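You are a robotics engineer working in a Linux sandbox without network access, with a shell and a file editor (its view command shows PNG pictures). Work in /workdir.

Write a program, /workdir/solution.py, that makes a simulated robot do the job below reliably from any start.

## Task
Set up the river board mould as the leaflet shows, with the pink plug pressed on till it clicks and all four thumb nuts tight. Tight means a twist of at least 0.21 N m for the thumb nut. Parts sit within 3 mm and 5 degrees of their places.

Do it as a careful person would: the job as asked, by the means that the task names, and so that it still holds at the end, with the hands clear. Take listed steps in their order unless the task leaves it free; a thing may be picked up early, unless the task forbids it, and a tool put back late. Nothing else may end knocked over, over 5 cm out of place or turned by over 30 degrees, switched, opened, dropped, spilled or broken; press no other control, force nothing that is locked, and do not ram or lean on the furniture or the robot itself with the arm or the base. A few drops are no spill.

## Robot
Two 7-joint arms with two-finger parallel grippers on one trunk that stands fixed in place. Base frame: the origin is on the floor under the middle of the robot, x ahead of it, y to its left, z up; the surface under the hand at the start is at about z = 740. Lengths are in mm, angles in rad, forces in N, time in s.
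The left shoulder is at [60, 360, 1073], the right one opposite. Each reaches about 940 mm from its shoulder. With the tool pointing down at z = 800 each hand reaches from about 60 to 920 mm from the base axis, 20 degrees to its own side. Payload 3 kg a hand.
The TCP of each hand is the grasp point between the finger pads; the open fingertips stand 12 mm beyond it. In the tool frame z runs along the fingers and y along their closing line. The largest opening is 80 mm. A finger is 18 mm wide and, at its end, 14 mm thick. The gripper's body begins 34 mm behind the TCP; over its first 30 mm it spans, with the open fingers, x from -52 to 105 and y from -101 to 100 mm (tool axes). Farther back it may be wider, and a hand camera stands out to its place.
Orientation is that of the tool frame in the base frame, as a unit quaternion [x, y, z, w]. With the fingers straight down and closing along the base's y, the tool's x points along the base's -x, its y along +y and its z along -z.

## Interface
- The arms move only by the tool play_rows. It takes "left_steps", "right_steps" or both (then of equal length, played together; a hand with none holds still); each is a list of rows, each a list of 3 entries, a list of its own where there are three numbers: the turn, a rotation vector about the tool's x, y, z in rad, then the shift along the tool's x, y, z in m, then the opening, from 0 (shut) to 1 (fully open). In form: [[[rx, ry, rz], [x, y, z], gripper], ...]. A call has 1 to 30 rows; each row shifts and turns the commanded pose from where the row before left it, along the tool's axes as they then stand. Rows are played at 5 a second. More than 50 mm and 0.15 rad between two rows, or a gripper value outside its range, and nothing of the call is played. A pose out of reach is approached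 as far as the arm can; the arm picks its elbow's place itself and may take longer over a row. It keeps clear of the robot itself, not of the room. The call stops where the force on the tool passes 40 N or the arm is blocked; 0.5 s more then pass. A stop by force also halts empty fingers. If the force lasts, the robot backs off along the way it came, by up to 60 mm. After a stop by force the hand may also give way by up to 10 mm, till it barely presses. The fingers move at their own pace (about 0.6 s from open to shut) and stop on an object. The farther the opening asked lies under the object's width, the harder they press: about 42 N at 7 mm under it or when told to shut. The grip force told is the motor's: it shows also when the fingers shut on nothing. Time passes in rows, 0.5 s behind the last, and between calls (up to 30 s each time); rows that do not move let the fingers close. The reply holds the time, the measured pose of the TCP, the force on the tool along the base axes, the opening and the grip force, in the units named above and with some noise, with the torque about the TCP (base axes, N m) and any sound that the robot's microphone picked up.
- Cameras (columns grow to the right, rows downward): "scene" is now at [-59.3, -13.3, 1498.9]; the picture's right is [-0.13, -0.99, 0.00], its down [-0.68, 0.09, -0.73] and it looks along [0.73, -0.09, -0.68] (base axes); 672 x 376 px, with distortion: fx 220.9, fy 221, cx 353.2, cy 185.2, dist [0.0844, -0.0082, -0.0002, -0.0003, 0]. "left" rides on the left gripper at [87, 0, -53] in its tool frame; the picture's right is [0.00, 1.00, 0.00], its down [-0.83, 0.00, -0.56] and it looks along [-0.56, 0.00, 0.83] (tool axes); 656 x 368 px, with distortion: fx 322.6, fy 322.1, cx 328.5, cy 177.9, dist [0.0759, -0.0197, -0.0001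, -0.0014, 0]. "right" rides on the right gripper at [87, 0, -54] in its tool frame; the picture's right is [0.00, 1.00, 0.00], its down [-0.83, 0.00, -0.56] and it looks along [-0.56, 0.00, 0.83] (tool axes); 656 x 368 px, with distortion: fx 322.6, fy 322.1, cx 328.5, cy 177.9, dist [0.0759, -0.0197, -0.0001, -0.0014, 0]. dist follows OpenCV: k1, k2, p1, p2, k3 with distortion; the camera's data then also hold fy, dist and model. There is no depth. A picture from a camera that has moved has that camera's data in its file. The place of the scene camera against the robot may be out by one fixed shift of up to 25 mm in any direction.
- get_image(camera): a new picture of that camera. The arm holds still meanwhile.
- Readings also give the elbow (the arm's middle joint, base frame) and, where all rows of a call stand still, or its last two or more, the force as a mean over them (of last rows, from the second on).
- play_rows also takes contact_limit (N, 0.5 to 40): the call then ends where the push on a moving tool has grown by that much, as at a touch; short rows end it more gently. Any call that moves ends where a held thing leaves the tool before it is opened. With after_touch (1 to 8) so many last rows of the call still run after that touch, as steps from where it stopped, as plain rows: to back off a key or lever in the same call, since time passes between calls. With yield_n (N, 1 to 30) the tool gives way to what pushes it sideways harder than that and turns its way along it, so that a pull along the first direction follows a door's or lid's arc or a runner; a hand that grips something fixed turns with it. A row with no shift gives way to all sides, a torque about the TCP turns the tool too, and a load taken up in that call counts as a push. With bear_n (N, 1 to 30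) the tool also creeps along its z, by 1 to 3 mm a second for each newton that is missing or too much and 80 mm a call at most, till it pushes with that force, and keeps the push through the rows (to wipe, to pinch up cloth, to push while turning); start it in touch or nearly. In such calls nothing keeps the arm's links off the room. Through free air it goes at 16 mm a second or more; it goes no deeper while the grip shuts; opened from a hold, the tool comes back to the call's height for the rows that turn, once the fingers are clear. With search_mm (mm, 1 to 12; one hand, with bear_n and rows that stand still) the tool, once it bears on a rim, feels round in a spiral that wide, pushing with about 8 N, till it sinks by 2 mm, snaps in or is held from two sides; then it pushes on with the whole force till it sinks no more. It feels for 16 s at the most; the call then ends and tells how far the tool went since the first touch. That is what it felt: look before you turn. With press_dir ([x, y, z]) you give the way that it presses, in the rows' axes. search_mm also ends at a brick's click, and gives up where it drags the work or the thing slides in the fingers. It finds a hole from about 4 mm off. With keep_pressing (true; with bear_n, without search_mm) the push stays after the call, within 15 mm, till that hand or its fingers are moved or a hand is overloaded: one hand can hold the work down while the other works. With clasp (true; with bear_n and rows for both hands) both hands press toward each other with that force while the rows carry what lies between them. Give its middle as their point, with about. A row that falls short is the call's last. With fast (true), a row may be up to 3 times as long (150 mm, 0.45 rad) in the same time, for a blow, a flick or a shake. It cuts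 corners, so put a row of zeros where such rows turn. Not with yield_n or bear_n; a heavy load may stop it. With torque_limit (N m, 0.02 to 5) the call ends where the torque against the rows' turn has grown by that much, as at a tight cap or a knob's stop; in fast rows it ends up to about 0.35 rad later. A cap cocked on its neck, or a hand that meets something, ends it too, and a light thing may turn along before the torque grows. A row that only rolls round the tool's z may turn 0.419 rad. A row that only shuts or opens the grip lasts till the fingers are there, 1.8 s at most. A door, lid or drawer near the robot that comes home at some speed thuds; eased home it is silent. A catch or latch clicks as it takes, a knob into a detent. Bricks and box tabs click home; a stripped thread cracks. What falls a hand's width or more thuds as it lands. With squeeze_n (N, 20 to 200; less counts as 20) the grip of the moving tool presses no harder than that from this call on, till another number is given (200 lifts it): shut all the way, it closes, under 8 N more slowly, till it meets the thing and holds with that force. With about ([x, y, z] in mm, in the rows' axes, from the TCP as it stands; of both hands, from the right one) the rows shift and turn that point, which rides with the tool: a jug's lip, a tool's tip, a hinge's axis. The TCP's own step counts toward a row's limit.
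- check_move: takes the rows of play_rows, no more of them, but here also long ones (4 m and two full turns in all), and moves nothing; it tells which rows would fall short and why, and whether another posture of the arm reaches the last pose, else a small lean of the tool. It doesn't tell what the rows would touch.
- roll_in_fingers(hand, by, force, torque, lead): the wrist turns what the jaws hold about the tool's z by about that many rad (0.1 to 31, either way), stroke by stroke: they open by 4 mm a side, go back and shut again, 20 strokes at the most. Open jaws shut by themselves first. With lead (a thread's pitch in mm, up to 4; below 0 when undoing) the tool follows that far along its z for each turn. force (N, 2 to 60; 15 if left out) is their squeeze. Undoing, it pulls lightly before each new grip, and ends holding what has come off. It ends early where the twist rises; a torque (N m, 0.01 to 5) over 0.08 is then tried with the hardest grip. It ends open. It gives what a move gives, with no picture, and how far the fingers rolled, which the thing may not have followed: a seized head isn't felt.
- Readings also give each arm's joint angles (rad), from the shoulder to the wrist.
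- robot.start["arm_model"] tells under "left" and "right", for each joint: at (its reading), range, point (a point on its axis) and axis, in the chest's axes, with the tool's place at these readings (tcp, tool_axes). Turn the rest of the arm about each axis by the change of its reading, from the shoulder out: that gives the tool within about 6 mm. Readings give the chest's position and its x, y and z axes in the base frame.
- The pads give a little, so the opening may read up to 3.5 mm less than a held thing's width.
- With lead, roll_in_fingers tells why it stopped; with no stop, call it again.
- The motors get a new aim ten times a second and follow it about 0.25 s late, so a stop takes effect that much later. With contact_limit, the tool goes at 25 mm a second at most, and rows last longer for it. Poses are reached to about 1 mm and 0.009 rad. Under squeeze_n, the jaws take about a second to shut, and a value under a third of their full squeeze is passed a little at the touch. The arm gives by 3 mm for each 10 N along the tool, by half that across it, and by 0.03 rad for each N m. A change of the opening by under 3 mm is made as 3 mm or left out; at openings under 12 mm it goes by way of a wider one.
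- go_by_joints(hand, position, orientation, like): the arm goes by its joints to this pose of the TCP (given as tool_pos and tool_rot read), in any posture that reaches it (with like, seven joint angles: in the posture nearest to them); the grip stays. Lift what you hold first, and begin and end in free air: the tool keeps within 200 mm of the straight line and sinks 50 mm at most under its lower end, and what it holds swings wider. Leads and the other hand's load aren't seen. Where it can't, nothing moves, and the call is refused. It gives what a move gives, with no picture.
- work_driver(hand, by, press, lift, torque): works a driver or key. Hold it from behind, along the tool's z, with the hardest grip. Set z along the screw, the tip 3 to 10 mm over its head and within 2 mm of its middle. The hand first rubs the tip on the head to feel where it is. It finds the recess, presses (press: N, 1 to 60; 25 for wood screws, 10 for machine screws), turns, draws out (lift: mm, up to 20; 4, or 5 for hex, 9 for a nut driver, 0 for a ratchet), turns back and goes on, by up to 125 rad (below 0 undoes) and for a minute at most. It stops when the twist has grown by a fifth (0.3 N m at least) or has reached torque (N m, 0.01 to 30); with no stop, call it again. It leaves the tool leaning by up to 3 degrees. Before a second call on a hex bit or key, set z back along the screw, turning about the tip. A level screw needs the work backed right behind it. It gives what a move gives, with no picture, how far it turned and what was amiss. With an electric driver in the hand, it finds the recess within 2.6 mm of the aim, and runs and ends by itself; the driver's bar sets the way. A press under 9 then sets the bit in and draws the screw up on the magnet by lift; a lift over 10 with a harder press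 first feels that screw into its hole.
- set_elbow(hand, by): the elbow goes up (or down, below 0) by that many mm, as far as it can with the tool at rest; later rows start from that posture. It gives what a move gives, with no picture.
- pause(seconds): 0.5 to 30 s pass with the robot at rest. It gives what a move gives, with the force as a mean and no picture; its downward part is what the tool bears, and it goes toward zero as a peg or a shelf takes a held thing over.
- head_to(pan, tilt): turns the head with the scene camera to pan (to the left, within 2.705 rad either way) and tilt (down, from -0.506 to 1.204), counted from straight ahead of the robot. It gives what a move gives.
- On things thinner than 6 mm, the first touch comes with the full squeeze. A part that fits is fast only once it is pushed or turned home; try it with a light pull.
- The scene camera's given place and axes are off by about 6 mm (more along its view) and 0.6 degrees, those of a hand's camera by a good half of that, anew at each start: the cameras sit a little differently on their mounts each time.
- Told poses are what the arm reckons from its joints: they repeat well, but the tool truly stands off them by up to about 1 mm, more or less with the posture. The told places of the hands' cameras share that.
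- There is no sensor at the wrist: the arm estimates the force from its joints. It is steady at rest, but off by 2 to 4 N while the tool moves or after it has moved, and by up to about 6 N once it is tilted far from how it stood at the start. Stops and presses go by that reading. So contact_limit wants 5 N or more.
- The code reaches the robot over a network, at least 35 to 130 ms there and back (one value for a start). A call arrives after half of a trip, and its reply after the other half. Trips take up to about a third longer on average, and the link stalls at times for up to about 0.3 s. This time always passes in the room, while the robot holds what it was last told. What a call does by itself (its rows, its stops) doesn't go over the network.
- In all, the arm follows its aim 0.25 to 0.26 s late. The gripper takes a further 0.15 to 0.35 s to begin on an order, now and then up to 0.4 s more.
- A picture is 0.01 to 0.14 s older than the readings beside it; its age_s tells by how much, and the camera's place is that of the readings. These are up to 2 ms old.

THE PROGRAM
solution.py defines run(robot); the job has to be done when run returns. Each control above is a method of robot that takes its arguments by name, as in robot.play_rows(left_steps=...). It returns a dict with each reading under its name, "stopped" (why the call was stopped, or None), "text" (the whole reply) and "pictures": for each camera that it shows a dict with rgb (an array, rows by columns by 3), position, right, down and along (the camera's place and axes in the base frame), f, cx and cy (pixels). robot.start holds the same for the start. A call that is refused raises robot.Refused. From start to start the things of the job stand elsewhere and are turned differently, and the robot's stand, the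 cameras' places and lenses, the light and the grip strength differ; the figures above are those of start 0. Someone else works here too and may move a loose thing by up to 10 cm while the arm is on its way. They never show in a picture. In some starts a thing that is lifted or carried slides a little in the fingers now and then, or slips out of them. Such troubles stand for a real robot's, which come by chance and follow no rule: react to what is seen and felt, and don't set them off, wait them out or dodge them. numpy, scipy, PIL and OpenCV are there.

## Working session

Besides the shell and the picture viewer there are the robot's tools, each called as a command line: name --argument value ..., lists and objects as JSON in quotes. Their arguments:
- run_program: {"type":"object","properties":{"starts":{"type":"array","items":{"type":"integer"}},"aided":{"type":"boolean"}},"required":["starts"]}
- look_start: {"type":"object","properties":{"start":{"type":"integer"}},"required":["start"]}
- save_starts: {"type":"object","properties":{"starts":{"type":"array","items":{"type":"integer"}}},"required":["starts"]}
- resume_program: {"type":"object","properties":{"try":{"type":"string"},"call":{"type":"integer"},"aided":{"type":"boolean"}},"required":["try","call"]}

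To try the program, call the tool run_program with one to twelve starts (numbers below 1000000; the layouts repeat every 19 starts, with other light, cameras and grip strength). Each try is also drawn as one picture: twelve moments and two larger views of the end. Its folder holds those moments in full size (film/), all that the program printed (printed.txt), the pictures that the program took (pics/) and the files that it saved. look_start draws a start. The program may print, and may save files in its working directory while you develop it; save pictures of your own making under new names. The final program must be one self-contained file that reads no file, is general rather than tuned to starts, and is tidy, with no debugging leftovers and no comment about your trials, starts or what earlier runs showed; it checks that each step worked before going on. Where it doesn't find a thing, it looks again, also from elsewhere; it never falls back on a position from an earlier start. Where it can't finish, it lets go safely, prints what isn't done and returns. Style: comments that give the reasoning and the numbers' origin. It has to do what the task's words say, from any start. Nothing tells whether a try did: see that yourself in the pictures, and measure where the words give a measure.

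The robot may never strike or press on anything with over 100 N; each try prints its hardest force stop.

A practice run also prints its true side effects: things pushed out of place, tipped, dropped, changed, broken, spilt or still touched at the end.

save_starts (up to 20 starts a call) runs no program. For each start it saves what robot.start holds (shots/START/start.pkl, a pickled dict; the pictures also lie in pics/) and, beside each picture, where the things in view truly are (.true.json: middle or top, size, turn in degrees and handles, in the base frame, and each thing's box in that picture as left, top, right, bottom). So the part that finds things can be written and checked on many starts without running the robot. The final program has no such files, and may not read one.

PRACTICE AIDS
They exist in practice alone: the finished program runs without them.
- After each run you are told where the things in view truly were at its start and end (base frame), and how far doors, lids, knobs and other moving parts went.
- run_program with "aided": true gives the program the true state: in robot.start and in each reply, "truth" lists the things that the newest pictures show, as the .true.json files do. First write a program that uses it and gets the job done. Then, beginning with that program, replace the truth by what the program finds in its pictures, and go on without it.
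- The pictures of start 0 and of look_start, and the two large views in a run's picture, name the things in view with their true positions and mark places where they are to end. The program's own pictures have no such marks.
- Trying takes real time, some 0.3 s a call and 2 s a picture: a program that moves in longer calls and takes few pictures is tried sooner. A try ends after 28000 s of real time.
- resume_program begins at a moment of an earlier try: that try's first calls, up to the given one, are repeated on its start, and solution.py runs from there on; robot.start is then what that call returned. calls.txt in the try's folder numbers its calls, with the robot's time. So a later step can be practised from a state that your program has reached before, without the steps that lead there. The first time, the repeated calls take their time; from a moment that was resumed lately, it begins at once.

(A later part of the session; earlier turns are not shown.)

View /workdir/dev/v.png

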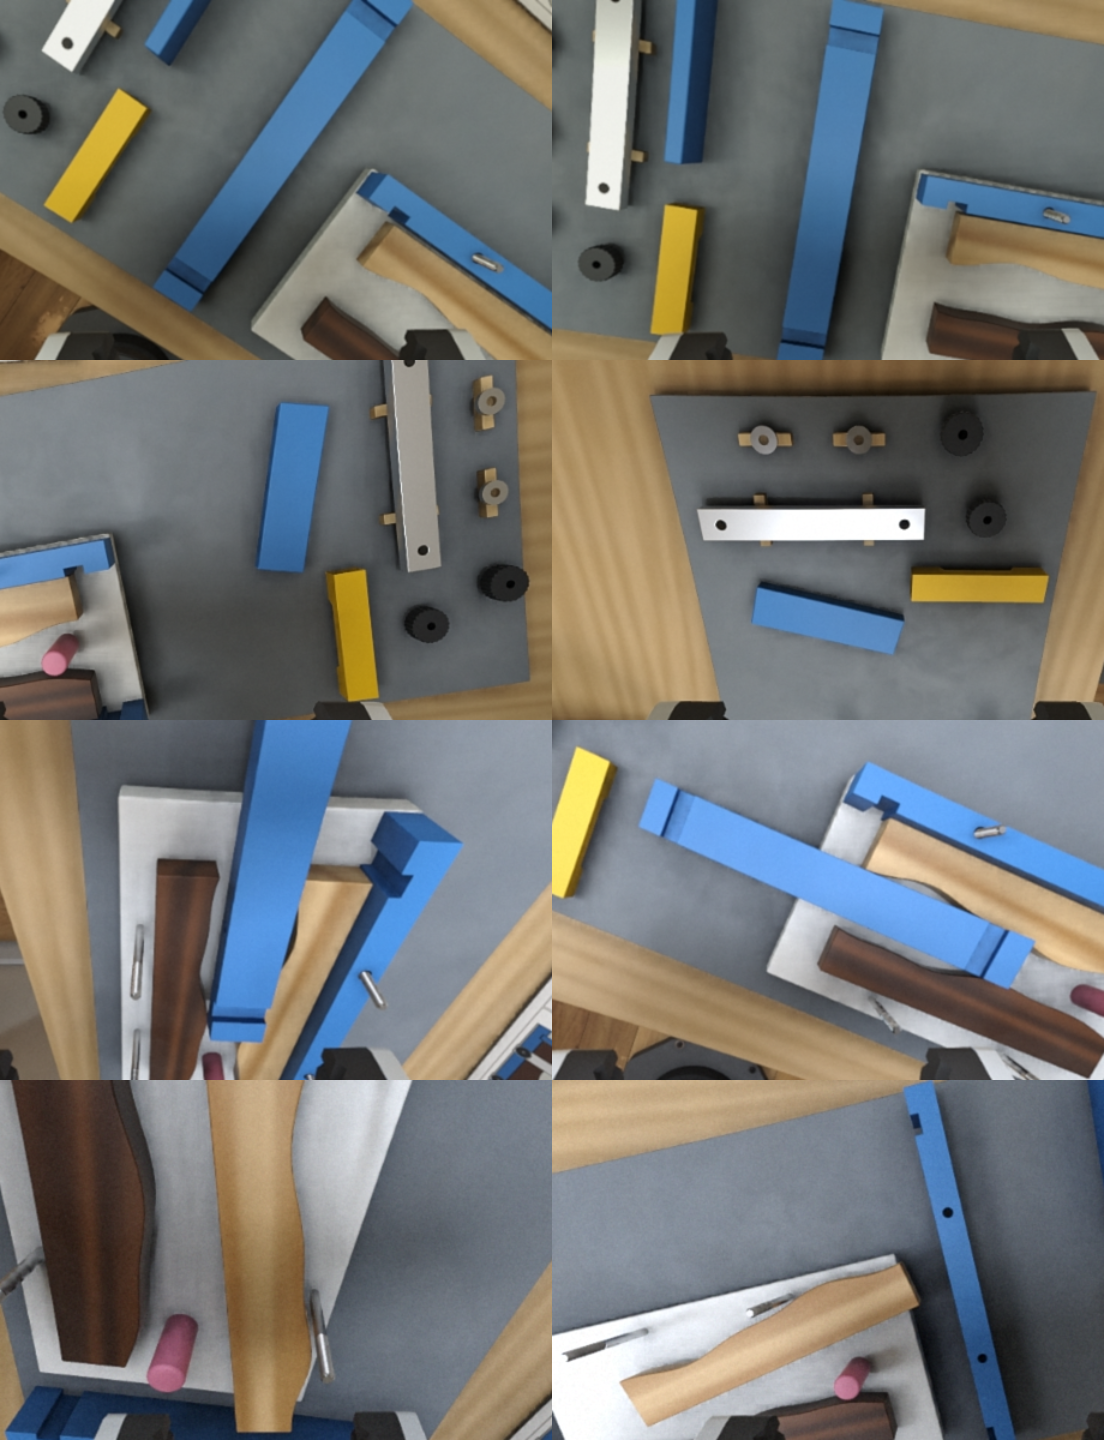

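```bash
cd /workdir; wc -l src/*.py; cat dev/build.sh; cat src/00_head.py src/10_geometry.py src/20_parts.py
```

```text
   19 src/00_head.py
  186 src/10_geometry.py
  157 src/20_parts.py
  265 src/30_vision.py
  156 src/35_search.py
  191 src/40_arm.py
  110 src/50_plan.py
  227 src/60_bench.py
  519 src/70_job.py
 1830 total
#!/bin/bash
# concatenates src/*.py (and an optional experiment file) into solution.py
cd /workdir
python3 - "$@" <<'P'
import glob,sys
parts=[open(f).read().strip('\n') for f in sorted(glob.glob('src/*.py'))+sys.argv[1:]]
open('solution.py','w').write('\n\n\n'.join(parts)+'\n')
P
python3 -m py_compile solution.py && wc -l solution.py
(cd /tmp && python3 -c "import runpy; runpy.run_path('/workdir/solution.py')['run']" && echo imports ok); python3 -m pyflakes solution.py 2>/dev/null | head
"""Sets up the river board mould as its leaflet shows.

The hand cameras find the parts by their outlines. Each part is then taken, seen again in the
fingers together with the mould, lowered by feel and checked where it lies. After any trouble the
robot lets go, looks over the bench anew and repeats the step.
"""

import collections
import contextlib
import copy
import functools
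import itertools

import cv2
import numpy as np
from numpy.linalg import inv as inverse, norm
from scipy.optimize import linear_sum_assignment
from scipy.spatial.transform import Rotation

# ---------------------------------------------------------------- geometry
# Poses are 4 x 4 matrices; lengths are in mm and angles in rad.

DEG, QUARTER = np.pi / 180, np.pi / 2
UP = np.array([0.0, 0.0, 1.0])
FAR = 35.0                                  # distances between bodies are told up to this


def pose(rotation=np.eye(3), position=(0, 0, 0)):
    result = np.eye(4)
    result[:3, :3], result[:3, 3] = rotation, position
    return result


def shift(x, y, z):
    return pose(position=(x, y, z))


def turn(x, y, z):
    """The pose that turns by a rotation vector."""
    return pose(cv2.Rodrigues(np.array([x, y, z], float))[0])


def level(x, y, z, yaw=0.0):
    return shift(x, y, z) @ turn(0, 0, yaw)


def from_twist(twist):
    return shift(*twist[:3]) @ turn(*twist[3:])


def to_twist(frame):
    return np.r_[frame[:3, 3], Rotation.from_matrix(frame[:3, :3]).as_rotvec()]


def carry(frame, points):
    return np.asarray(points) @ frame[:3, :3].T + frame[:3, 3]


def yaw_of(frame):
    return np.arctan2(frame[1, 0] - frame[0, 1], frame[0, 0] + frame[1, 1])


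def lean_of(frame):
    return np.arccos(np.clip(frame[2, 2], -1, 1))


def wrap(angle, period=2 * np.pi):
    return (angle + period / 2) % period - period / 2


def dot(a, b):
    return np.sum(a * b, axis=-1)


def unit(vectors):
    return vectors / np.maximum(norm(vectors, axis=-1, keepdims=True), 1e-9)


def rectangle(x0, x1, y0, y1):
    return np.array([[x0, y0], [x1, y0], [x1, y1], [x0, y1]], float)


def circle(x, y, radius, count):
    angles = np.arange(count) * 2 * np.pi / count
    return np.c_[x + radius * np.cos(angles), y + radius * np.sin(angles)]


def along(a, b, step):
    """Points about a step apart between a and b, none at the corners themselves."""
    count = max(1, round(norm(b - a) / step))
    return a + np.outer((np.arange(count) + 0.5) / count, b - a)


class Shape:
    """A rigid body: the edges that a camera sees of it, and convex solids that fill it."""

    def __init__(self):
        # An edge sample: its place and direction, the normals of its two faces, the ways
        # across these faces, and how far the picture may differ from the model there.
        self.edges = np.zeros((0, 7, 3))
        self.rods = []                      # cylinders, whose outline depends on the view
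        self.solids = []                    # (normals, offsets): inside, normals . p < offsets
        self.bounds, self.radius = None, 0  # the box (in that form) and the ball round them all
        self.skin = np.zeros((0, 3))        # points round their sides and in their middles

    def add_edge(self, points, direction, normals, ways, slack=0.0):
        rest = np.array([direction, *normals, *ways, [slack, 0, 0]], float)
        rows = [np.vstack([point, rest]) for point in points]
        self.edges = np.concatenate([self.edges, rows])

    def outline(self, polygon, z0, z1, step=3.0, bottom=True):
        """The edges of an upright prism; the polygon runs anticlockwise."""
        ring = np.c_[polygon, np.zeros(len(polygon))]
        sides = np.roll(ring, -1, axis=0) - ring
        outward = unit(np.cross(sides, UP))
        rise, width = UP * (z1 - z0), np.ptp(polygon, axis=0).min()
        for i, (start, side, out) in enumerate(zip(ring, sides, outward)):
            points = along(start, start + side, step)
            self.add_edge(points + UP * z1, unit(side), (UP, out), (-out * width, -rise))
            if bottom:                      # the shadow under a thing blurs its lower edge
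                self.add_edge(points + UP * z0, unit(side), (-UP, out), (-out * width, rise), 0.5)
            if np.cross(unit(sides[i - 1]), unit(side))[2] > 0.7:
                self.add_edge(along(start + UP * z0, start + UP * z1, step), UP,
                              (outward[i - 1], out), (-sides[i - 1], side))
        return self

    def fill(self, polygon, z0, z1, upper=None):
        """A convex solid that hides things and takes up room; it tapers to an upper polygon."""
        low, high = (np.c_[ring, np.full(len(ring), z)] for ring, z in
                     ((polygon, z0), (polygon if upper is None else upper, z1)))
        outward = unit(np.cross(np.roll(low, -1, axis=0) - low, high - low))
        self.solids.append((np.vstack([outward, UP, -UP]), np.r_[dot(outward, low), z1, -z0]))
        for ring in np.linspace(low, high, 2 + int((z1 - z0) / 6)):
            rim = [along(a, b, 6) for a, b in zip(ring, np.roll(ring, -1, axis=0))]
            self.skin = np.vstack([self.skin, ring, *rim])
        self.skin = np.vstack([self.skin, (low + high).mean(axis=0) / 2])
        axes = np.vstack([np.eye(3), -np.eye(3)])
        self.bounds = axes, (self.skin @ axes.T).max(axis=0)
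        self.radius = norm(self.skin, axis=1).max()
        return self

    def box(self, length, width, z0, z1, bottom=True):
        polygon = rectangle(-length / 2, length / 2, -width / 2, width / 2)
        return self.outline(polygon, z0, z1, bottom=bottom).fill(polygon, z0, z1)

    def rod(self, x, y, radius, z0, z1, top=True, bottom=True, slack=0.0):
        count, rise = max(12, int(3.5 * radius)), UP * (z1 - z0)
        for out in np.c_[circle(0, 0, 1, count), np.zeros(count)]:
            point, direction, across = out * radius + [x, y, 0], np.cross(UP, out), -out * radius
            if top:
                self.add_edge([point + UP * z1], direction, (UP, out), (across, -rise), slack)
            if bottom:
                self.add_edge([point + UP * z0], direction, (-UP, out), (across, rise), 0.5)
        self.rods.append((x, y, radius, z0, z1, slack))
        return self.fill(circle(x, y, radius, 12), z0, z1)

    def far_rim(self, x, y, radius, z, slack):
        """Of the end of a rod that is rounded or chamfered only the far side shows as an edge."""
        for out in np.c_[circle(0, 0, 1, 24), np.zeros(24)]:
            self.add_edge([out * radius + [x, y, z]], np.cross(UP, out), (-out, -out),
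                          (-2 * radius * out, -2 * radius * out), slack)
        return self

    def hole(self, x, y, radius, z):
        for out in np.c_[circle(0, 0, 1, 16), np.zeros(16)]:
            self.add_edge([out * radius + [x, y, z]], np.cross(out, UP), (UP, UP),
                          (2 * radius * out, -2 * radius * out))
        return self

    def seen_from(self, eye):
        """The edge samples that face an eye (given in the body's own frame)."""
        sight = unit(eye - self.edges[:, 0])
        facing = dot(self.edges[:, 2:4], sight[:, None])
        samples = [self.edges[facing.max(axis=1) > 0.03]]
        for x, y, radius, z0, z1, slack in self.rods:
            distance = np.hypot(eye[0] - x, eye[1] - y)
            for side in (-1, 1) if distance > 1.5 * radius else ():
                angle = np.arctan2(eye[1] - y, eye[0] - x) + side * np.arccos(radius / distance)
                out = np.array([np.cos(angle), np.sin(angle), 0])
                foot, toward = out * radius + [x, y, 0], side * np.cross(out, UP)
                rest = [UP, toward, -toward, -2 * radius * out, -2 * radius * out, [slack, 0, 0]]
                samples.append([[point, *rest] for point in
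                                along(foot + UP * (z0 + 0.5), foot + UP * (z1 - 0.5), 2.0)])
        return np.concatenate(samples)

    def hides(self, eye, points, margin):
        """Which points lie behind the body, grown by a margin, as seen from the eye."""
        def crossed(rays, normals, offsets):
            rate, room = rays @ normals.T, offsets + margin - normals @ eye
            cut = room / np.where(abs(rate) < 1e-9, 1e-9, rate)
            enter = np.where(rate < -1e-9, cut, 0).max(axis=1)
            return enter < np.minimum(np.where(rate > -1e-9, cut, 1).min(axis=1), 1)

        hidden = crossed(points - eye, *self.bounds)
        if hidden.any():
            rays = points[hidden] - eye
            hidden[hidden] = np.any([crossed(rays, *solid) for solid in self.solids], axis=0)
        return hidden

    def distance(self, points):
        """About how far the nearest of the points is from the body; below 0 inside it."""
        normals, offsets = self.bounds
        points = points[(points @ normals.T - offsets).max(axis=1) < FAR]
        return min([FAR] + [(points @ normals.T - offsets).max(axis=1).min()
                            for normals, offsets in self.solids if len(points)])
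# ---------------------------------------------------------------- the kit
# Sizes were measured in close pictures of the parts. A part's frame lies in the middle of its
# underside, with x along it. The mould's frame lies under the middle of its base, on the mat:
# x runs from the side marked FRONT to the back, y to the left.

PLATE, WALL_TOP, BAR_TOP, STUD_TOP = 20.0, 56.0, 66.0, 81.0     # heights over the mat
STUDS = [(x, y) for y in (55, -55) for x in (-67, 67)]
PIN = (0, -90)
PAD = 9.0                                   # half a finger's width
TIP = 12.0                                  # the fingertips stand this far beyond the TCP
FINGERTIPS = np.c_[rectangle(-PAD, PAD, -14.5, 14.5), np.full(4, TIP)]   # their corners when shut
# The slabs' widths, every 6 mm along them.
MAPLE_WIDTHS = [37.9, 37.4, 36.4, 35.2, 33.6, 31.9, 30.4, 29.5, 29.0, 29.4, 30.1, 31.4, 32.8,
                34.0, 35.0, 35.6, 36.0, 36.1, 36.1, 36.4, 37.0, 37.9, 39.0, 40.3, 41.4, 42.2,
                42.4, 41.9, 40.9, 39.4, 37.7, 36.1, 34.7, 33.6, 33.2, 33.0, 33.0]
WALNUT_WIDTHS = [33.2, 32.4, 31.7, 31.4, 31.6, 31.8, 31.9, 31.9, 31.7, 31.3, 30.8, 30.3, 30.3,
                 30.7, 31.7, 33.1, 34.8, 36.7, 38.6, 39.9, 40.7, 40.8, 40.5, 39.9, 39.1, 38.4,
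                 38.1, 38.0, 38.2, 38.2, 38.2, 37.9, 37.1, 35.9, 34.2, 32.5, 31.0]


def base_shape():
    """A plate on low feet. Of a stud's chamfered end only the far rim shows as a sharp edge."""
    shape = Shape().box(160, 280, 3.3, PLATE)
    for x, y in STUDS:
        shape.rod(x, y, 3, PLATE, STUD_TOP - 1, top=False, bottom=False)
        shape.far_rim(x, y, 3, STUD_TOP - 0.9, 0.15)
    return shape.rod(*PIN, 4, PLATE, PLATE + 9, top=False, bottom=False)


def long_wall_shape():
    """Its two grooves face +y."""
    near, far = 109.2, 122.8
    half = [(140, -10), (140, 10), (far, 10), (far, 4), (near, 4), (near, 10)]
    shape = Shape().outline(np.array(half + [(-x, y) for x, y in half[::-1]]), 0, 36)
    for x0, x1, y1 in (-140, 140, 4), (-140, -far, 10), (-near, near, 10), (far, 140, 10):
        shape.fill(rectangle(x0, x1, -10, y1), 0, 36)
    return shape.hole(-55, 0, 3.75, 36).hole(55, 0, 3.75, 36)


def slab_shape(widths, side):
    """Its wavy edge faces +y (side 1) or -y (side -1)."""
    x, half = np.linspace(-108, 108, len(widths)), max(widths) / 2
    wave = np.c_[x, side * (np.array(widths) - half)]
    polygon = np.vstack([[(-108, -side * half), (108, -side * half)], wave[::-1]])
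    shape = Shape().outline(polygon[::side], 0, 20)
    for i in range(0, len(x) - 1, 3):
        piece = np.array([(x[i], -side * half), (x[i + 3], -side * half), wave[i + 3], wave[i]])
        shape.fill(piece[::side], 0, 20)
    return shape


def end_wall_shape():
    """Its edges are rounded, which makes it look a little smaller and blurs them."""
    shape = Shape().outline(rectangle(-61.8, 61.8, -5.85, 5.85), 0.2, 35.8)
    shape.edges[:, 6, 0] = 0.3
    return shape.fill(rectangle(-62, 62, -6, 6), 0, 36)


def press_block_shape():
    """A bridge on two feet."""
    shape = Shape().outline(rectangle(-53, 53, -12, 12), 0, 16, bottom=False)
    for x0, x1, z0 in (-53, 53, 6), (-53, -29, 0), (29, 53, 0):
        shape.fill(rectangle(x0, x1, -12, 12), z0, 16)
    return shape


def plug_shape(squeezed):
    """Its top is rounded, so only the far rim shows. It is rubber, and narrower in a grip."""
    radius, slack = (8.6, 0.5) if squeezed else (9, 0.2)
    return Shape().rod(0, 0, radius, 0, 39.6, top=False, slack=slack).far_rim(0, 0, 8.9, 39.6, 0.2)


def nut_shape():
    """A knurled wheel on a narrow boss."""
    shape = Shape().rod(0, 0, 13.7, 5, 16, slack=0.25).hole(0, 0, 3.1, 16)
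    return shape.rod(0, 0, 7, 0, 5, top=False, slack=0.25)


def finger_shape(gap, blur=0.0):
    """Both fingers in the tool frame: they are twice as thick at the roots as at the tips."""
    shape = Shape()
    for side in (-1, 1):
        root, tip = (rectangle(-half - blur, half + blur,
                               *sorted(side * (gap / 2 + y) for y in (-blur, thickness + blur)))
                     for half, thickness in ((PAD + 1.5, 28), (PAD, 14.5)))
        shape.fill(root, -34, TIP + blur, tip)
    return shape


@functools.lru_cache(maxsize=None)
def hand_shape(gap):
    """The fingers, the gripper's body, the block on its one side and the camera with its strut."""
    shape = finger_shape(gap)
    for x0, x1, half, z in ((-21, 21, 101, -34), (-52, 0, 17, -46), (72, 106, 17, -44),
                            (0, 75, 17, -60)):
        shape.fill(rectangle(x0, x1, -half, half), -85, z)
    return shape


class Kind:
    """A kind of part.

    The period is the turn after which it looks the same (0: any turn). The hue is log(red / green)
    and log(blue / green) in pictures, give or take the cast. The tips are the heights on it down
    to which the fingertips may reach, the best one first.
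    """

    def __init__(self, name, shape, period, hue=(0, 0), tips=(), cast=0.12):
        self.name, self.shape, self.period, self.tips = name, shape, period, tips
        self.hue, self.hue_spread = hue, cast + 0.25 * np.abs(hue)
        self.size = np.ptp(shape.skin, axis=0)
        self.turns = [turn(0, 0, yaw) for yaw in np.arange(0, 2 * np.pi - 1e-6, period or 15 * DEG)]
        self.facings = (0, np.pi) if period > np.pi else (0,)     # turned round, it may differ


class Thing:
    def __init__(self, kind, frame):
        self.kind, self.shape, self.pose = kind, kind.shape, frame

    def moved(self, motion):
        return Thing(self.kind, motion @ self.pose)

    def distance(self, shape, frame):
        """About how far it is from another body; below 0 where the two overlap."""
        between = inverse(self.pose) @ frame
        if norm(between[:3, 3]) > self.shape.radius + shape.radius + FAR:
            return FAR
        return min(self.shape.distance(carry(between, shape.skin)),
                   shape.distance(carry(inverse(between), self.shape.skin)))


@contextlib.contextmanager
def supposed(thing, frame):
    """Lets a thing lie elsewhere for a while, in thought."""
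    actual, thing.pose = thing.pose, frame
    yield
    thing.pose = actual


GREY, BLUE = (0.0, -0.03), (-0.56, 0.37)
WHITE = (225, 222, 215)                     # the base in a picture without a cast
BASE = Kind("mould base", base_shape(), 2 * np.pi, GREY, cast=0.3)    # sought before that is known
PLUG = Kind("plug", plug_shape(False), 0, (0.4, 0.15), (20, 25))
SQUEEZED_PLUG = Kind("plug", plug_shape(True), 0)
WALNUT = Kind("walnut slab", slab_shape(WALNUT_WIDTHS, 1), 2 * np.pi, (0.27, -0.17), (7, 9))
MAPLE = Kind("maple slab", slab_shape(MAPLE_WIDTHS, -1), 2 * np.pi, (0.18, -0.34), (7, 9))
LONG_WALL = Kind("long wall", long_wall_shape(), 2 * np.pi, BLUE, (23, 25.5))
END_WALL = Kind("end wall", end_wall_shape(), np.pi, BLUE, (23, 25.5))
BLOCK = Kind("press block", press_block_shape(), np.pi, (0.2, -1.4), (4, 6))
# The room in which a block lies that has been shifted by up to 5 mm to either side.
STRAY_BLOCK = Kind("press block", Shape().box(106, 34, 0, 16), np.pi, tips=BLOCK.tips)
BAR = Kind("clamp bar", Shape().box(164, 24, 0, 10).hole(-67, 0, 4, 10).hole(67, 0, 4, 10),
           np.pi, GREY, (2, 4))
WASHER = Kind("washer", Shape().rod(0, 0, 9, 0, 3).hole(0, 0, 3.3, 3), 0, (0.08, -0.13), (-3, 0.4))
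NUT = Kind("thumb nut", nut_shape(), 0, GREY, (4, 6))
STICK = Kind("stick", Shape().box(40, 8, 0, 8), np.pi, (0.25, -0.4))
FENCE = Kind("fence", Shape().fill(rectangle(0, 20, -600, 600), 0, 200), 0)
```

View /workdir/dev/v.png

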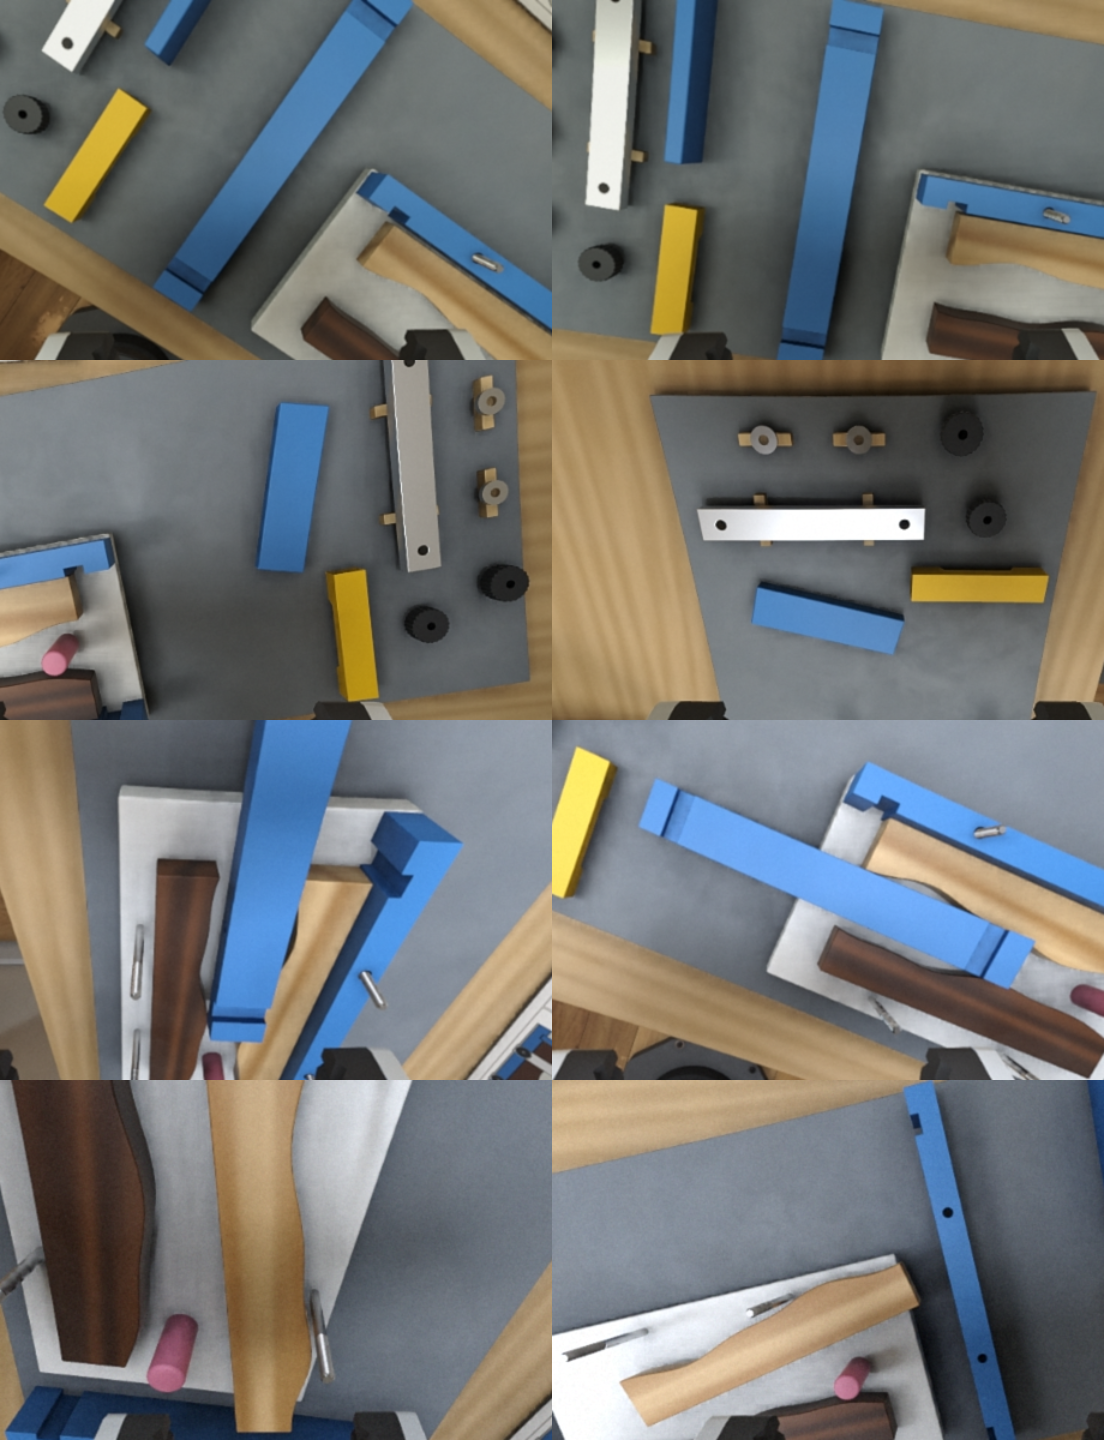

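```bash
cd /workdir; cat src/30_vision.py src/35_search.py
```

```text
# ---------------------------------------------------------------- seeing
# Things are measured by fitting their models to the edges in the hand cameras' pictures.

class View:
    """A picture with the pose at which it was taken: the tool's, or else the head camera's."""

    def __init__(self, arm, picture):
        self.arm = arm
        if arm:                             # shapes ride on the tool, each at a pose of its own
            self.tool, self.riders = arm.tool, [(finger_shape(round(arm.gap), 1.0), np.eye(4))]
        else:
            axes = [picture[axis] for axis in ("right", "down", "along")]
            self.tool = pose(np.transpose(axes), picture["position"])
        self.focal = np.array([picture["f"], picture["fy"]])
        self.centre = np.array([picture["cx"], picture["cy"]])
        self.lens = picture["dist"]
        self.image = cv2.GaussianBlur(picture["rgb"].astype(np.float32), (0, 0), 0.7)
        self.size = np.array(self.image.shape[1::-1])
        self.nudge = np.eye(4)              # this posture's own error, where it is known

    @property
    def camera(self):
        return self.tool @ self.nudge @ self.arm.mount if self.arm else self.tool

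    def project(self, points):
        """Pixels of points in the base frame; far off the picture for those it cannot show."""
        local = carry(inverse(self.camera), points)
        depth = np.maximum(local[..., 2], 1.0)
        x, y = np.clip(local[..., 0] / depth, -1.5, 1.5), np.clip(local[..., 1] / depth, -1.5, 1.5)
        k1, k2, p1, p2, k3 = self.lens
        r2 = x * x + y * y
        gain = 1 + r2 * (k1 + r2 * (k2 + r2 * k3))
        bent = np.stack([x * gain + 2 * p1 * x * y + p2 * (r2 + 2 * x * x),
                         y * gain + 2 * p2 * x * y + p1 * (r2 + 2 * y * y)], axis=-1)
        return bent * self.focal + self.centre

    def contains(self, pixels, border=5):
        return np.all((pixels > border) & (pixels < self.size - border), axis=-1)

    def sample(self, pixels):
        pixels = pixels.astype(np.float32)
        colours = cv2.remap(self.image, pixels[..., 0], pixels[..., 1], cv2.INTER_LINEAR,
                            borderMode=cv2.BORDER_REPLICATE)
        return colours * self.arm.gain if self.arm else colours

    def shows(self, points, thing, others):
        """Which points on a thing are not hidden by itself, the hand or other things."""
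        eye = self.camera[:3, 3]
        into = inverse(thing.pose)
        shown = ~thing.shape.hides(carry(into, eye), carry(into, points), -0.4)
        # An edge close beside another thing's outline is as good as hidden, but one that only
        # touches that thing is not: so the others are grown and the points drawn toward the eye.
        drawn = points + 3 * unit(eye - points)
        for shape, frame in [(shape, self.tool @ held) for shape, held in self.riders] + [
                (other.shape, other.pose) for other in others if other is not thing]:
            into = inverse(frame)
            shown &= ~shape.hides(carry(into, eye), carry(into, drawn), 0.6)
        return shown


class Profiles:
    """The picture's edge strength across each visible edge sample of a thing."""

    STEP = 0.5                              # px between the values of a profile
    FAINT = 7.0                             # grey levels a px; the grain stays under that

    def __init__(self, view, thing, others, reach):
        eye = view.camera[:3, 3]
        edges = thing.shape.seen_from(carry(inverse(thing.pose), eye))
        edges = edges[view.contains(view.project(carry(thing.pose, edges[:, 0])))]
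        points, vectors = carry(thing.pose, edges[:, 0]), edges[:, 1:6] @ thing.pose[:3, :3].T
        pixels = view.project(points)
        tangent = unit(view.project(points + 0.1 * vectors[:, 0]) - pixels)
        normal = tangent[:, ::-1] * [1, -1]
        keep = view.shows(points, thing, others)
        for face in (1, 2):                 # the two edges of a face seen edge on run together
            width = abs(dot(view.project(points + vectors[:, face + 2]) - pixels, normal))
            keep &= (width > 3) | (width < 0.7) | (dot(vectors[:, face], eye - points) < 0)
        edges, points, pixels, tangent, normal = (
            values[keep] for values in (edges, points, pixels, tangent, normal))
        self.view, self.count, self.points, self.local = view, len(points), points, edges[:, 0]
        # px across the edge for a mm of shift along each base axis, and for a twist of the thing
        self.rate = np.stack([dot(view.project(points + 0.05 * axis) - pixels, normal) / 0.05
                              for axis in np.eye(3)], axis=-1)
        self.jacobian = self.twist_rate(thing.pose)
        # The models are good to a tenth of a millimetre, which counts close to the camera.
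        self.slack = np.hypot(edges[:, 6, 0], 0.1) * norm(self.rate, axis=1)
        half = int(reach / self.STEP) + 2
        self.offsets = np.arange(-half, half + 1) * self.STEP
        self.strength = np.zeros((self.count, len(self.offsets)), np.float32)
        if self.count:
            line = pixels[:, None] + normal[:, None] * self.offsets[:, None]
            colours = sum(view.sample(line + k * tangent[:, None]) for k in (-1, 0, 1)) / 3
            self.strength[:, 1:-1] = norm(colours[:, 2:] - colours[:, :-2], axis=2)

    def twist_rate(self, frame):
        """px across each edge for a twist of the thing in the axes of a frame."""
        rate = self.rate @ frame[:3, :3]
        return np.c_[rate, np.cross(carry(inverse(frame), self.points), rate)]

    def peaks(self):
        """From 0 to 1 at the strength's peaks: a strong edge counts little more than a fair one."""
        strength = self.strength
        top = (strength >= np.roll(strength, 1, 1)) & (strength >= np.roll(strength, -1, 1))
        return top * strength ** 2 / (strength ** 2 + (1.5 * self.FAINT) ** 2)

    def nearest(self, width):
        """The offset in px of the best edge near each sample, and its weight in a fit."""
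        merit = self.peaks() * np.sqrt(self.strength) * np.exp(-0.5 * (self.offsets / width) ** 2)
        rows, best = np.arange(self.count), merit[:, 2:-2].argmax(axis=1) + 2
        before, peak, after = (self.strength[rows, best + k] for k in (-1, 0, 1))
        bend = np.minimum(before - 2 * peak + after, -1e-3)
        offset = self.offsets[best] + self.STEP * np.clip(0.5 * (before - after) / bend, -1, 1)
        variance = 0.3 ** 2 + self.slack ** 2 + (0.6 * self.FAINT / (peak + 0.1)) ** 2
        weight = (merit[rows, best] > 0) / variance / (1 + (offset / width) ** 2 / variance) ** 2
        self.found = (peak > 0.7 * self.FAINT) & (abs(offset) < 1.2 + self.slack)
        return offset, weight / 4           # neighbouring samples share their errors


def best_twist(jacobian, peaks, spread):
    """The twist, within the spread, that lays the most edge samples on their profiles' peaks."""
    every = 1 + len(peaks) // 600
    jacobian, peaks = jacobian[::every] * spread / Profiles.STEP, peaks[::every].astype(np.float32)
    rows, middle = np.arange(len(peaks)), peaks.shape[1] // 2
    # Samples of a kind that is rare (the ends of a long part) count for more than the many others.
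    share = dot(jacobian @ inverse(jacobian.T @ jacobian + np.eye(6)), jacobian)
    weight = np.sqrt(share) / np.sqrt(share).sum()

    def scores(trials, blur):
        kernel = np.exp(-0.5 * (np.arange(-12, 13) * Profiles.STEP / blur) ** 2)
        widened = np.max([np.roll(peaks, k - 12, 1) * v for k, v in enumerate(kernel)], axis=0)
        columns = np.clip(np.rint(trials @ jacobian.T).astype(int) + middle, 0, 2 * middle)
        return widened[rows, columns] @ weight - 0.004 * dot(trials, trials)

    # From coarse to fine: each round scatters new trials about the best of the last.
    random = np.random.default_rng(0)
    trials = np.vstack([np.zeros(6), random.normal(size=(2500, 6)) * 1.2])
    for blur, keep in ((2.0, 60), (1.4, 30), (1.0, 15), (0.8, 1)):
        best = trials[np.argsort(-scores(trials, blur))[:keep]]
        scatter = inverse(jacobian.T @ jacobian / len(rows) / (3 * blur) ** 2 + 3 * np.eye(6))
        trials = np.vstack([best, best[random.integers(keep, size=1200)]
                            + random.multivariate_normal(np.zeros(6), scatter, 1200)])
    return best[0] * spread


def adjust(twists, spreads, terms):
    """One least-squares step for some twists, each expected to lie within its spread.

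    A term holds the numbers of the twists that it depends on, the px across some edges for these
    twists, and the edges' offsets and weights.
    """
    scale = spreads.ravel()
    matrix, vector = np.eye(scale.size), -twists.ravel() / scale
    for numbers, jacobian, offset, weight in terms:
        index = np.add.outer(6 * np.array(numbers), np.arange(6)).ravel()
        jacobian = jacobian * scale[index]
        matrix[np.ix_(index, index)] += jacobian.T * weight @ jacobian
        vector[index] += jacobian.T @ (weight * offset)
    return twists + spreads * np.linalg.solve(matrix, vector).reshape(-1, 6)


class Fit:
    """The motion that lays the edges of a group of things on those in some views.

    The spread says how far off the group may be: shifts and turns along the axes of the frame
    (the first thing's, if none is given). The other things have a little play against the first.
    The support is the share of the models' edges that the pictures then show.
    """

    PLAY = 0.3                              # mm; the holes are 0.6 to 2 mm wider than the studs

    def __init__(self, group, views, others, spread, frame=None):
        frame = group[0].pose if frame is None else frame
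        others = [other for other in others if other not in group]
        spreads = np.array([spread] + [
            np.array([1, 1, 0.5, 1e-3, 1e-3, 2 / thing.kind.size[0] if thing.kind.period else 1e-6])
            * self.PLAY * (1e-3 if thing is group[0] else 1) for thing in group])
        twists = np.zeros_like(spreads)
        self.support, self.views = 0.0, 0

        def place():
            self.twist = twists[0]
            self.motion = frame @ from_twist(self.twist) @ inverse(frame)
            self.poses = [self.motion @ thing.pose @ from_twist(own)
                          for thing, own in zip(group, twists[1:])]
            self.pose = self.poses[0]

        def measure(reach):
            place()
            trial = [Thing(thing.kind, where) for thing, where in zip(group, self.poses)]
            profiles = [(number, Profiles(view, thing, trial + others, reach))
                        for view in views for number, thing in enumerate(trial, 1)]
            return [(number, p, p.twist_rate(self.motion @ frame))
                    for number, p in profiles if p.count]

        seen = measure(1)
        if seen:
            jacobian = np.vstack([rate for _, _, rate in seen])
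            wander = norm(jacobian * spread, axis=1).max()
            peaks = np.vstack([p.peaks() for _, p, _ in measure(min(3 * wander + 6, 60))])
            twists[0] = best_twist(jacobian, peaks, spreads[0])
        for width in (2.0, 1.5, 1.2, 1.0):
            seen = measure(3)
            if not seen:
                break
            terms = [((0, number), np.c_[rate, p.jacobian], *p.nearest(width))
                     for number, p, rate in seen]
            twists = adjust(twists, spreads, terms)
            found = np.hstack([p.found for _, p, _ in seen])
            sharp = np.hstack([1 / (1 + 2 * p.slack) for _, p, _ in seen])
            self.support = found @ sharp / sharp.sum()
            self.views = len({p.view for _, p, _ in seen if p.count > 15})
        place()


def lying(kind, mm, degrees, height=0.6):
    """The spread of a thing that lies flat."""
    return [mm, mm, height, 0.05 * DEG, 0.05 * DEG, degrees * DEG if kind.period else 1e-6]


def plain(fit, kind):
    """Whether a thing is plainly there. Half of a model's edges may fit by chance; but the rounded
    plug and the knurled nut show fewer of theirs than the other parts do."""
    return fit.support > (0.55 if kind in (PLUG, NUT) else 0.7)


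def calibrate(views, things, widths):
    """Finds how the cameras sit on the hands, together with the poses of things that lie flat.

    From differently turned views the things agree only if the mounts are right. Each view may be
    off by the arm's own error in that posture; the things share one error in height.
    """
    arms = list(dict.fromkeys(view.arm for view in views))
    blocks = arms + views + things + ["height"]
    # The robot's description has the mounts off by 4 mm and the arm by up to 1 mm.
    spreads = np.array([[4, 4, 4, DEG, DEG, DEG]] * len(arms)
                       + [[0.4, 0.4, 0.4, 0.08 * DEG, 0.08 * DEG, 0.08 * DEG]] * len(views)
                       + [[10, 10, 0.1, 1e-4, 1e-4, 5 * DEG]] * len(things)
                       + [[1e-3, 1e-3, 10, 1e-5, 1e-5, 1e-5]])
    twists = np.zeros((len(blocks), 6))
    twists[:len(arms + views)] = ([to_twist(inverse(MOUNT) @ arm.mount) for arm in arms]
                                  + [to_twist(view.nudge) for view in views])
    first = [thing.pose for thing in things]
    for width in widths:
        terms = []
        for view, thing in itertools.product(views, things):
            guess = thing.pose
            if width > 3:                   # far off as yet: let this view find the thing by itself
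                thing.pose = Fit([thing], [view], things, [5, 5, 4, 1e-3, 1e-3, DEG]).pose
            p = Profiles(view, thing, things, 3)
            if p.count:
                offset, weight = p.nearest(min(width, 2))
                offset += dot(p.rate, p.points - carry(guess, p.local))
                terms.append(([blocks.index(block) for block in (view.arm, view, thing, "height")],
                              np.c_[-p.twist_rate(view.camera), -p.twist_rate(view.tool),
                                    p.jacobian, p.twist_rate(np.eye(4))], offset, weight))
            thing.pose = guess
        twists = adjust(twists, spreads, terms)
        change = dict(zip(blocks, map(from_twist, twists)))
        for arm in arms:
            arm.mount = MOUNT @ change[arm]
        for view in views:
            view.nudge = change[view]
        for thing, frame in zip(things, first):
            thing.pose = shift(0, 0, change["height"][2, 3]) @ frame @ change[thing]
# ---------------------------------------------------------------- finding
# The pictures are laid onto the level plane of a part's top. Only what truly lies in that plane
# falls on the same spot in all of them, and there the top's outline and hue are looked for.

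MAT_THICKNESS = 12
ON_THE_MAT = (-50, 131)                     # along the mould's x, a part's middle is well on it
SEARCH = (330, 620)                         # how far from the base parts are looked for, along x, y


def plan_view(views, plane, xs, ys, kind):
    """For each cell of a plane: its edge's doubled angle as a vector, and how near its hue is."""
    points = carry(plane, np.stack([*np.meshgrid(xs, ys), np.zeros((len(ys), len(xs)))], axis=-1))
    total, seen = np.zeros((len(ys), len(xs), 3), np.float32), 0
    for view in views:
        pixels = view.project(points)
        colours = np.log(view.sample(pixels) + 5)
        dy, dx = np.gradient(colours, axis=(0, 1))
        edge = np.dstack([dot(dx, dx) - dot(dy, dy), 2 * dot(dx, dy)])
        edge /= norm(edge, axis=2, keepdims=True) + 0.07 ** 2     # a step of 7 % counts half
        miss = (colours[..., ::2] - colours[..., 1:2] - kind.hue) / kind.hue_spread
        distance = norm(points - view.camera[:3, 3], axis=2)      # near views are the sharp ones
        weight = (view.contains(pixels) * distance ** -4)[..., None]
        total += weight * np.dstack([edge, np.exp(-0.5 * dot(miss, miss))])
        seen += weight
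    return total / (seen + 1e-20)


def candidates(kind, views, ground, half_size, cell, count):
    """The likeliest poses of a part that lies on a level ground, with their scores up to 1."""
    edges = kind.shape.edges
    edges = edges[(abs(edges[:, 1, 2]) < 0.1) & (edges[:, 2, 2] > -0.5)]
    top = np.median(edges[:, 0, 2])
    edges = edges[abs(edges[:, 0, 2] - top) < 1]
    radius = norm(edges[:, 0, :2], axis=1).max()
    reach = int(radius / cell) + 2
    xs, ys = (cell * np.arange(-half // cell - reach, half // cell + reach) for half in half_size)
    plan = plan_view(views, ground @ shift(0, 0, top), xs, ys, kind).astype(np.float32)
    xs, ys = xs[reach:-reach], ys[reach:-reach]
    yaws = np.arange(0, kind.period or 1e-6, 2 * cell / radius)
    best, best_yaw = np.zeros((2, len(ys), len(xs)), np.float32)
    for yaw in yaws:
        points, out = (carry(turn(0, 0, yaw), v) for v in (edges[:, 0], np.cross(edges[:, 1], UP)))
        template = np.zeros((2 * reach + 1, 2 * reach + 1, 3), np.float32)
        for channel, where, value in ((0, points, out[:, 0] ** 2 - out[:, 1] ** 2),
                                      (1, points, 2 * out[:, 0] * out[:, 1]),
                                      (2, points - 1.5 * cell * out, 1)):
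            column, row = np.rint(where[:, :2].T / cell).astype(int) + reach
            np.add.at(template[..., channel], (row, column), value / len(edges) / 2)
        score = cv2.matchTemplate(plan, template, cv2.TM_CCORR)
        best_yaw[score > best] = yaw
        best = np.maximum(best, score)
    rows, columns = np.nonzero((best > 0) & (best == cv2.dilate(best, np.ones((7, 7)))))
    found = [(best[i, j], ground @ level(xs[j], ys[i], 0, best_yaw[i, j]))
             for i, j in zip(rows, columns)]
    return sorted(found, key=lambda candidate: -candidate[0])[:count]


def fits_between(thing, others, overlap=1.5):
    """Whether a thing can lie where it seems to, and is not one of the others seen again."""
    def same(other):                        # at a wrong height, it also seems to lie to one side
        apart = (other.pose - thing.pose)[:3, 3]
        return other.kind is thing.kind and norm(apart) < 10 + min(abs(apart[2]), 25)

    return all(other.distance(thing.shape, thing.pose) > -overlap and not same(other)
               for other in others)


def can_rest(thing, mat, others):
    """Whether something bears a thing up; a part that the leaflet pictures would seem to float."""
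    low = carry(thing.pose, thing.shape.skin)[:, 2].min() < mat[2, 3] + STICK.size[2] + 2
    return fits_between(thing, others) and (low or not fits_between(thing, others, -4))


def both_ways(kind, frame):
    """A rough outline does not tell a part from the same part turned round."""
    return [Thing(kind, frame @ turn(0, 0, yaw)) for yaw in kind.facings]


def find(kind, count, views, mat, known):
    """Up to so many parts of a kind on the mat, beside the things that are known.

    Bars and washers may lie on sticks, and a round part may have rolled off the mat. A part counts
    only if its whole model fits two views or more: its score and its support, each up to 1, have
    to average three quarters.
    """
    fits = []
    heights = [0] + [STICK.size[2]] * (kind in (BAR, WASHER)) + [-MAT_THICKNESS] * (not kind.period)
    for height in heights:
        ground = mat @ shift(0, 0, height)
        for score, frame in candidates(kind, views, ground, SEARCH, 2, count + 14):
            if score > 0.45 and fits_between(Thing(kind, frame), known):
                for guess in both_ways(kind, frame):
                    fit = Fit([guess], views, known, lying(kind, 1.5, 1, 1.5))
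                    if fit.views > 1 and plain(fit, kind):
                        fits.append((score + fit.support, Thing(kind, fit.pose)))
    found = []
    for merit, thing in sorted(fits, key=lambda fit: -fit[0]):
        if merit > 1.5 and len(found) < count and fits_between(thing, known + found):
            found.append(thing)
    return found


def find_fallen(kind, views, mat, known):
    """A part that has fallen off the mat or onto other things, where it may lean; or None."""
    grounds = [mat @ shift(0, 0, height) for height in np.arange(-MAT_THICKNESS, BAR_TOP + 2, 5)]
    cell = 3 if kind.period else 2
    guesses = [(score, frame) for ground in grounds
               for score, frame in candidates(kind, views, ground, SEARCH, cell, 12)
               if fits_between(Thing(kind, frame), known, 6)]
    # A long part may have one end on a ledge, such as the mat's edge.
    lean = np.arctan((MAT_THICKNESS + 2) / kind.size[0]) if kind.period else 12 * DEG
    spread = np.array([2.5, 2.5, 3, 10 * DEG, lean, 2 * DEG if kind.period else 1e-6])
    best, most = None, 0.7
    for _, frame in sorted(guesses, key=lambda guess: -guess[0])[:16]:
        for thing in both_ways(kind, frame):
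            for share in (1, 0.6, 0.3):
                fit = Fit([thing], views, known, share * spread)
                thing.pose = fit.pose
            if lean_of(thing.pose) < 0.3 * lean:        # too little to tell from lying flat
                thing.pose = level(*thing.pose[:3, 3], yaw_of(thing.pose))
            if fit.support > most and fit.views > 1 and can_rest(thing, mat, known):
                best, most = thing, fit.support
    return best


def blots(kind, views, mat, height, known):
    """The likeliest spots at a height, on the mat or by it, that have a round part's size and hue.

    However the part lies, it shows as such a blot.
    """
    ground = mat @ shift(np.mean(ON_THE_MAT), 0, height)
    return [frame for _, frame in candidates(kind, views, ground, (130, 540), 2, 200)
            if fits_between(Thing(kind, frame), [t for t in known if t.kind is not STICK], 0)][:4]


def find_on_edge(kind, views, mat, known):
    """A washer or nut that stands free on its rim, or a washer that leans on its stick; or None.

    Against a stick it can lean by 26 to 63 degrees.
    """
    radius, half = kind.size[0] / 2, kind.size[2] / 2
    stances = [(QUARTER, 0), (QUARTER, -MAT_THICKNESS), (52 * DEG, 0), (35 * DEG, 0)]
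    best, most = None, 0.75
    for lean, floor in stances if kind is WASHER else stances[:2]:
        height = floor + radius * np.sin(lean) + half * np.cos(lean)
        spread = [3, 3, 0.5, 1e-3, 1e-3 + 8 * DEG * np.cos(lean), 10 * DEG]
        for blot, yaw in itertools.product(blots(kind, views, mat, height - half, known),
                                           np.arange(12) * 30 * DEG):
            middle = level(*blot[:2, 3], mat[2, 3] + height, yaw)
            thing = Thing(kind, middle @ turn(0, lean, 0) @ shift(0, 0, -half))
            fit = Fit([thing], views, known, spread, middle)
            thing.pose = fit.pose
            if (fit.support > most and fit.views > 2 and fits_between(thing, known)
                    and fits_between(thing, known, -2) == (lean == QUARTER)):
                best, most = thing, fit.support
    return best
```

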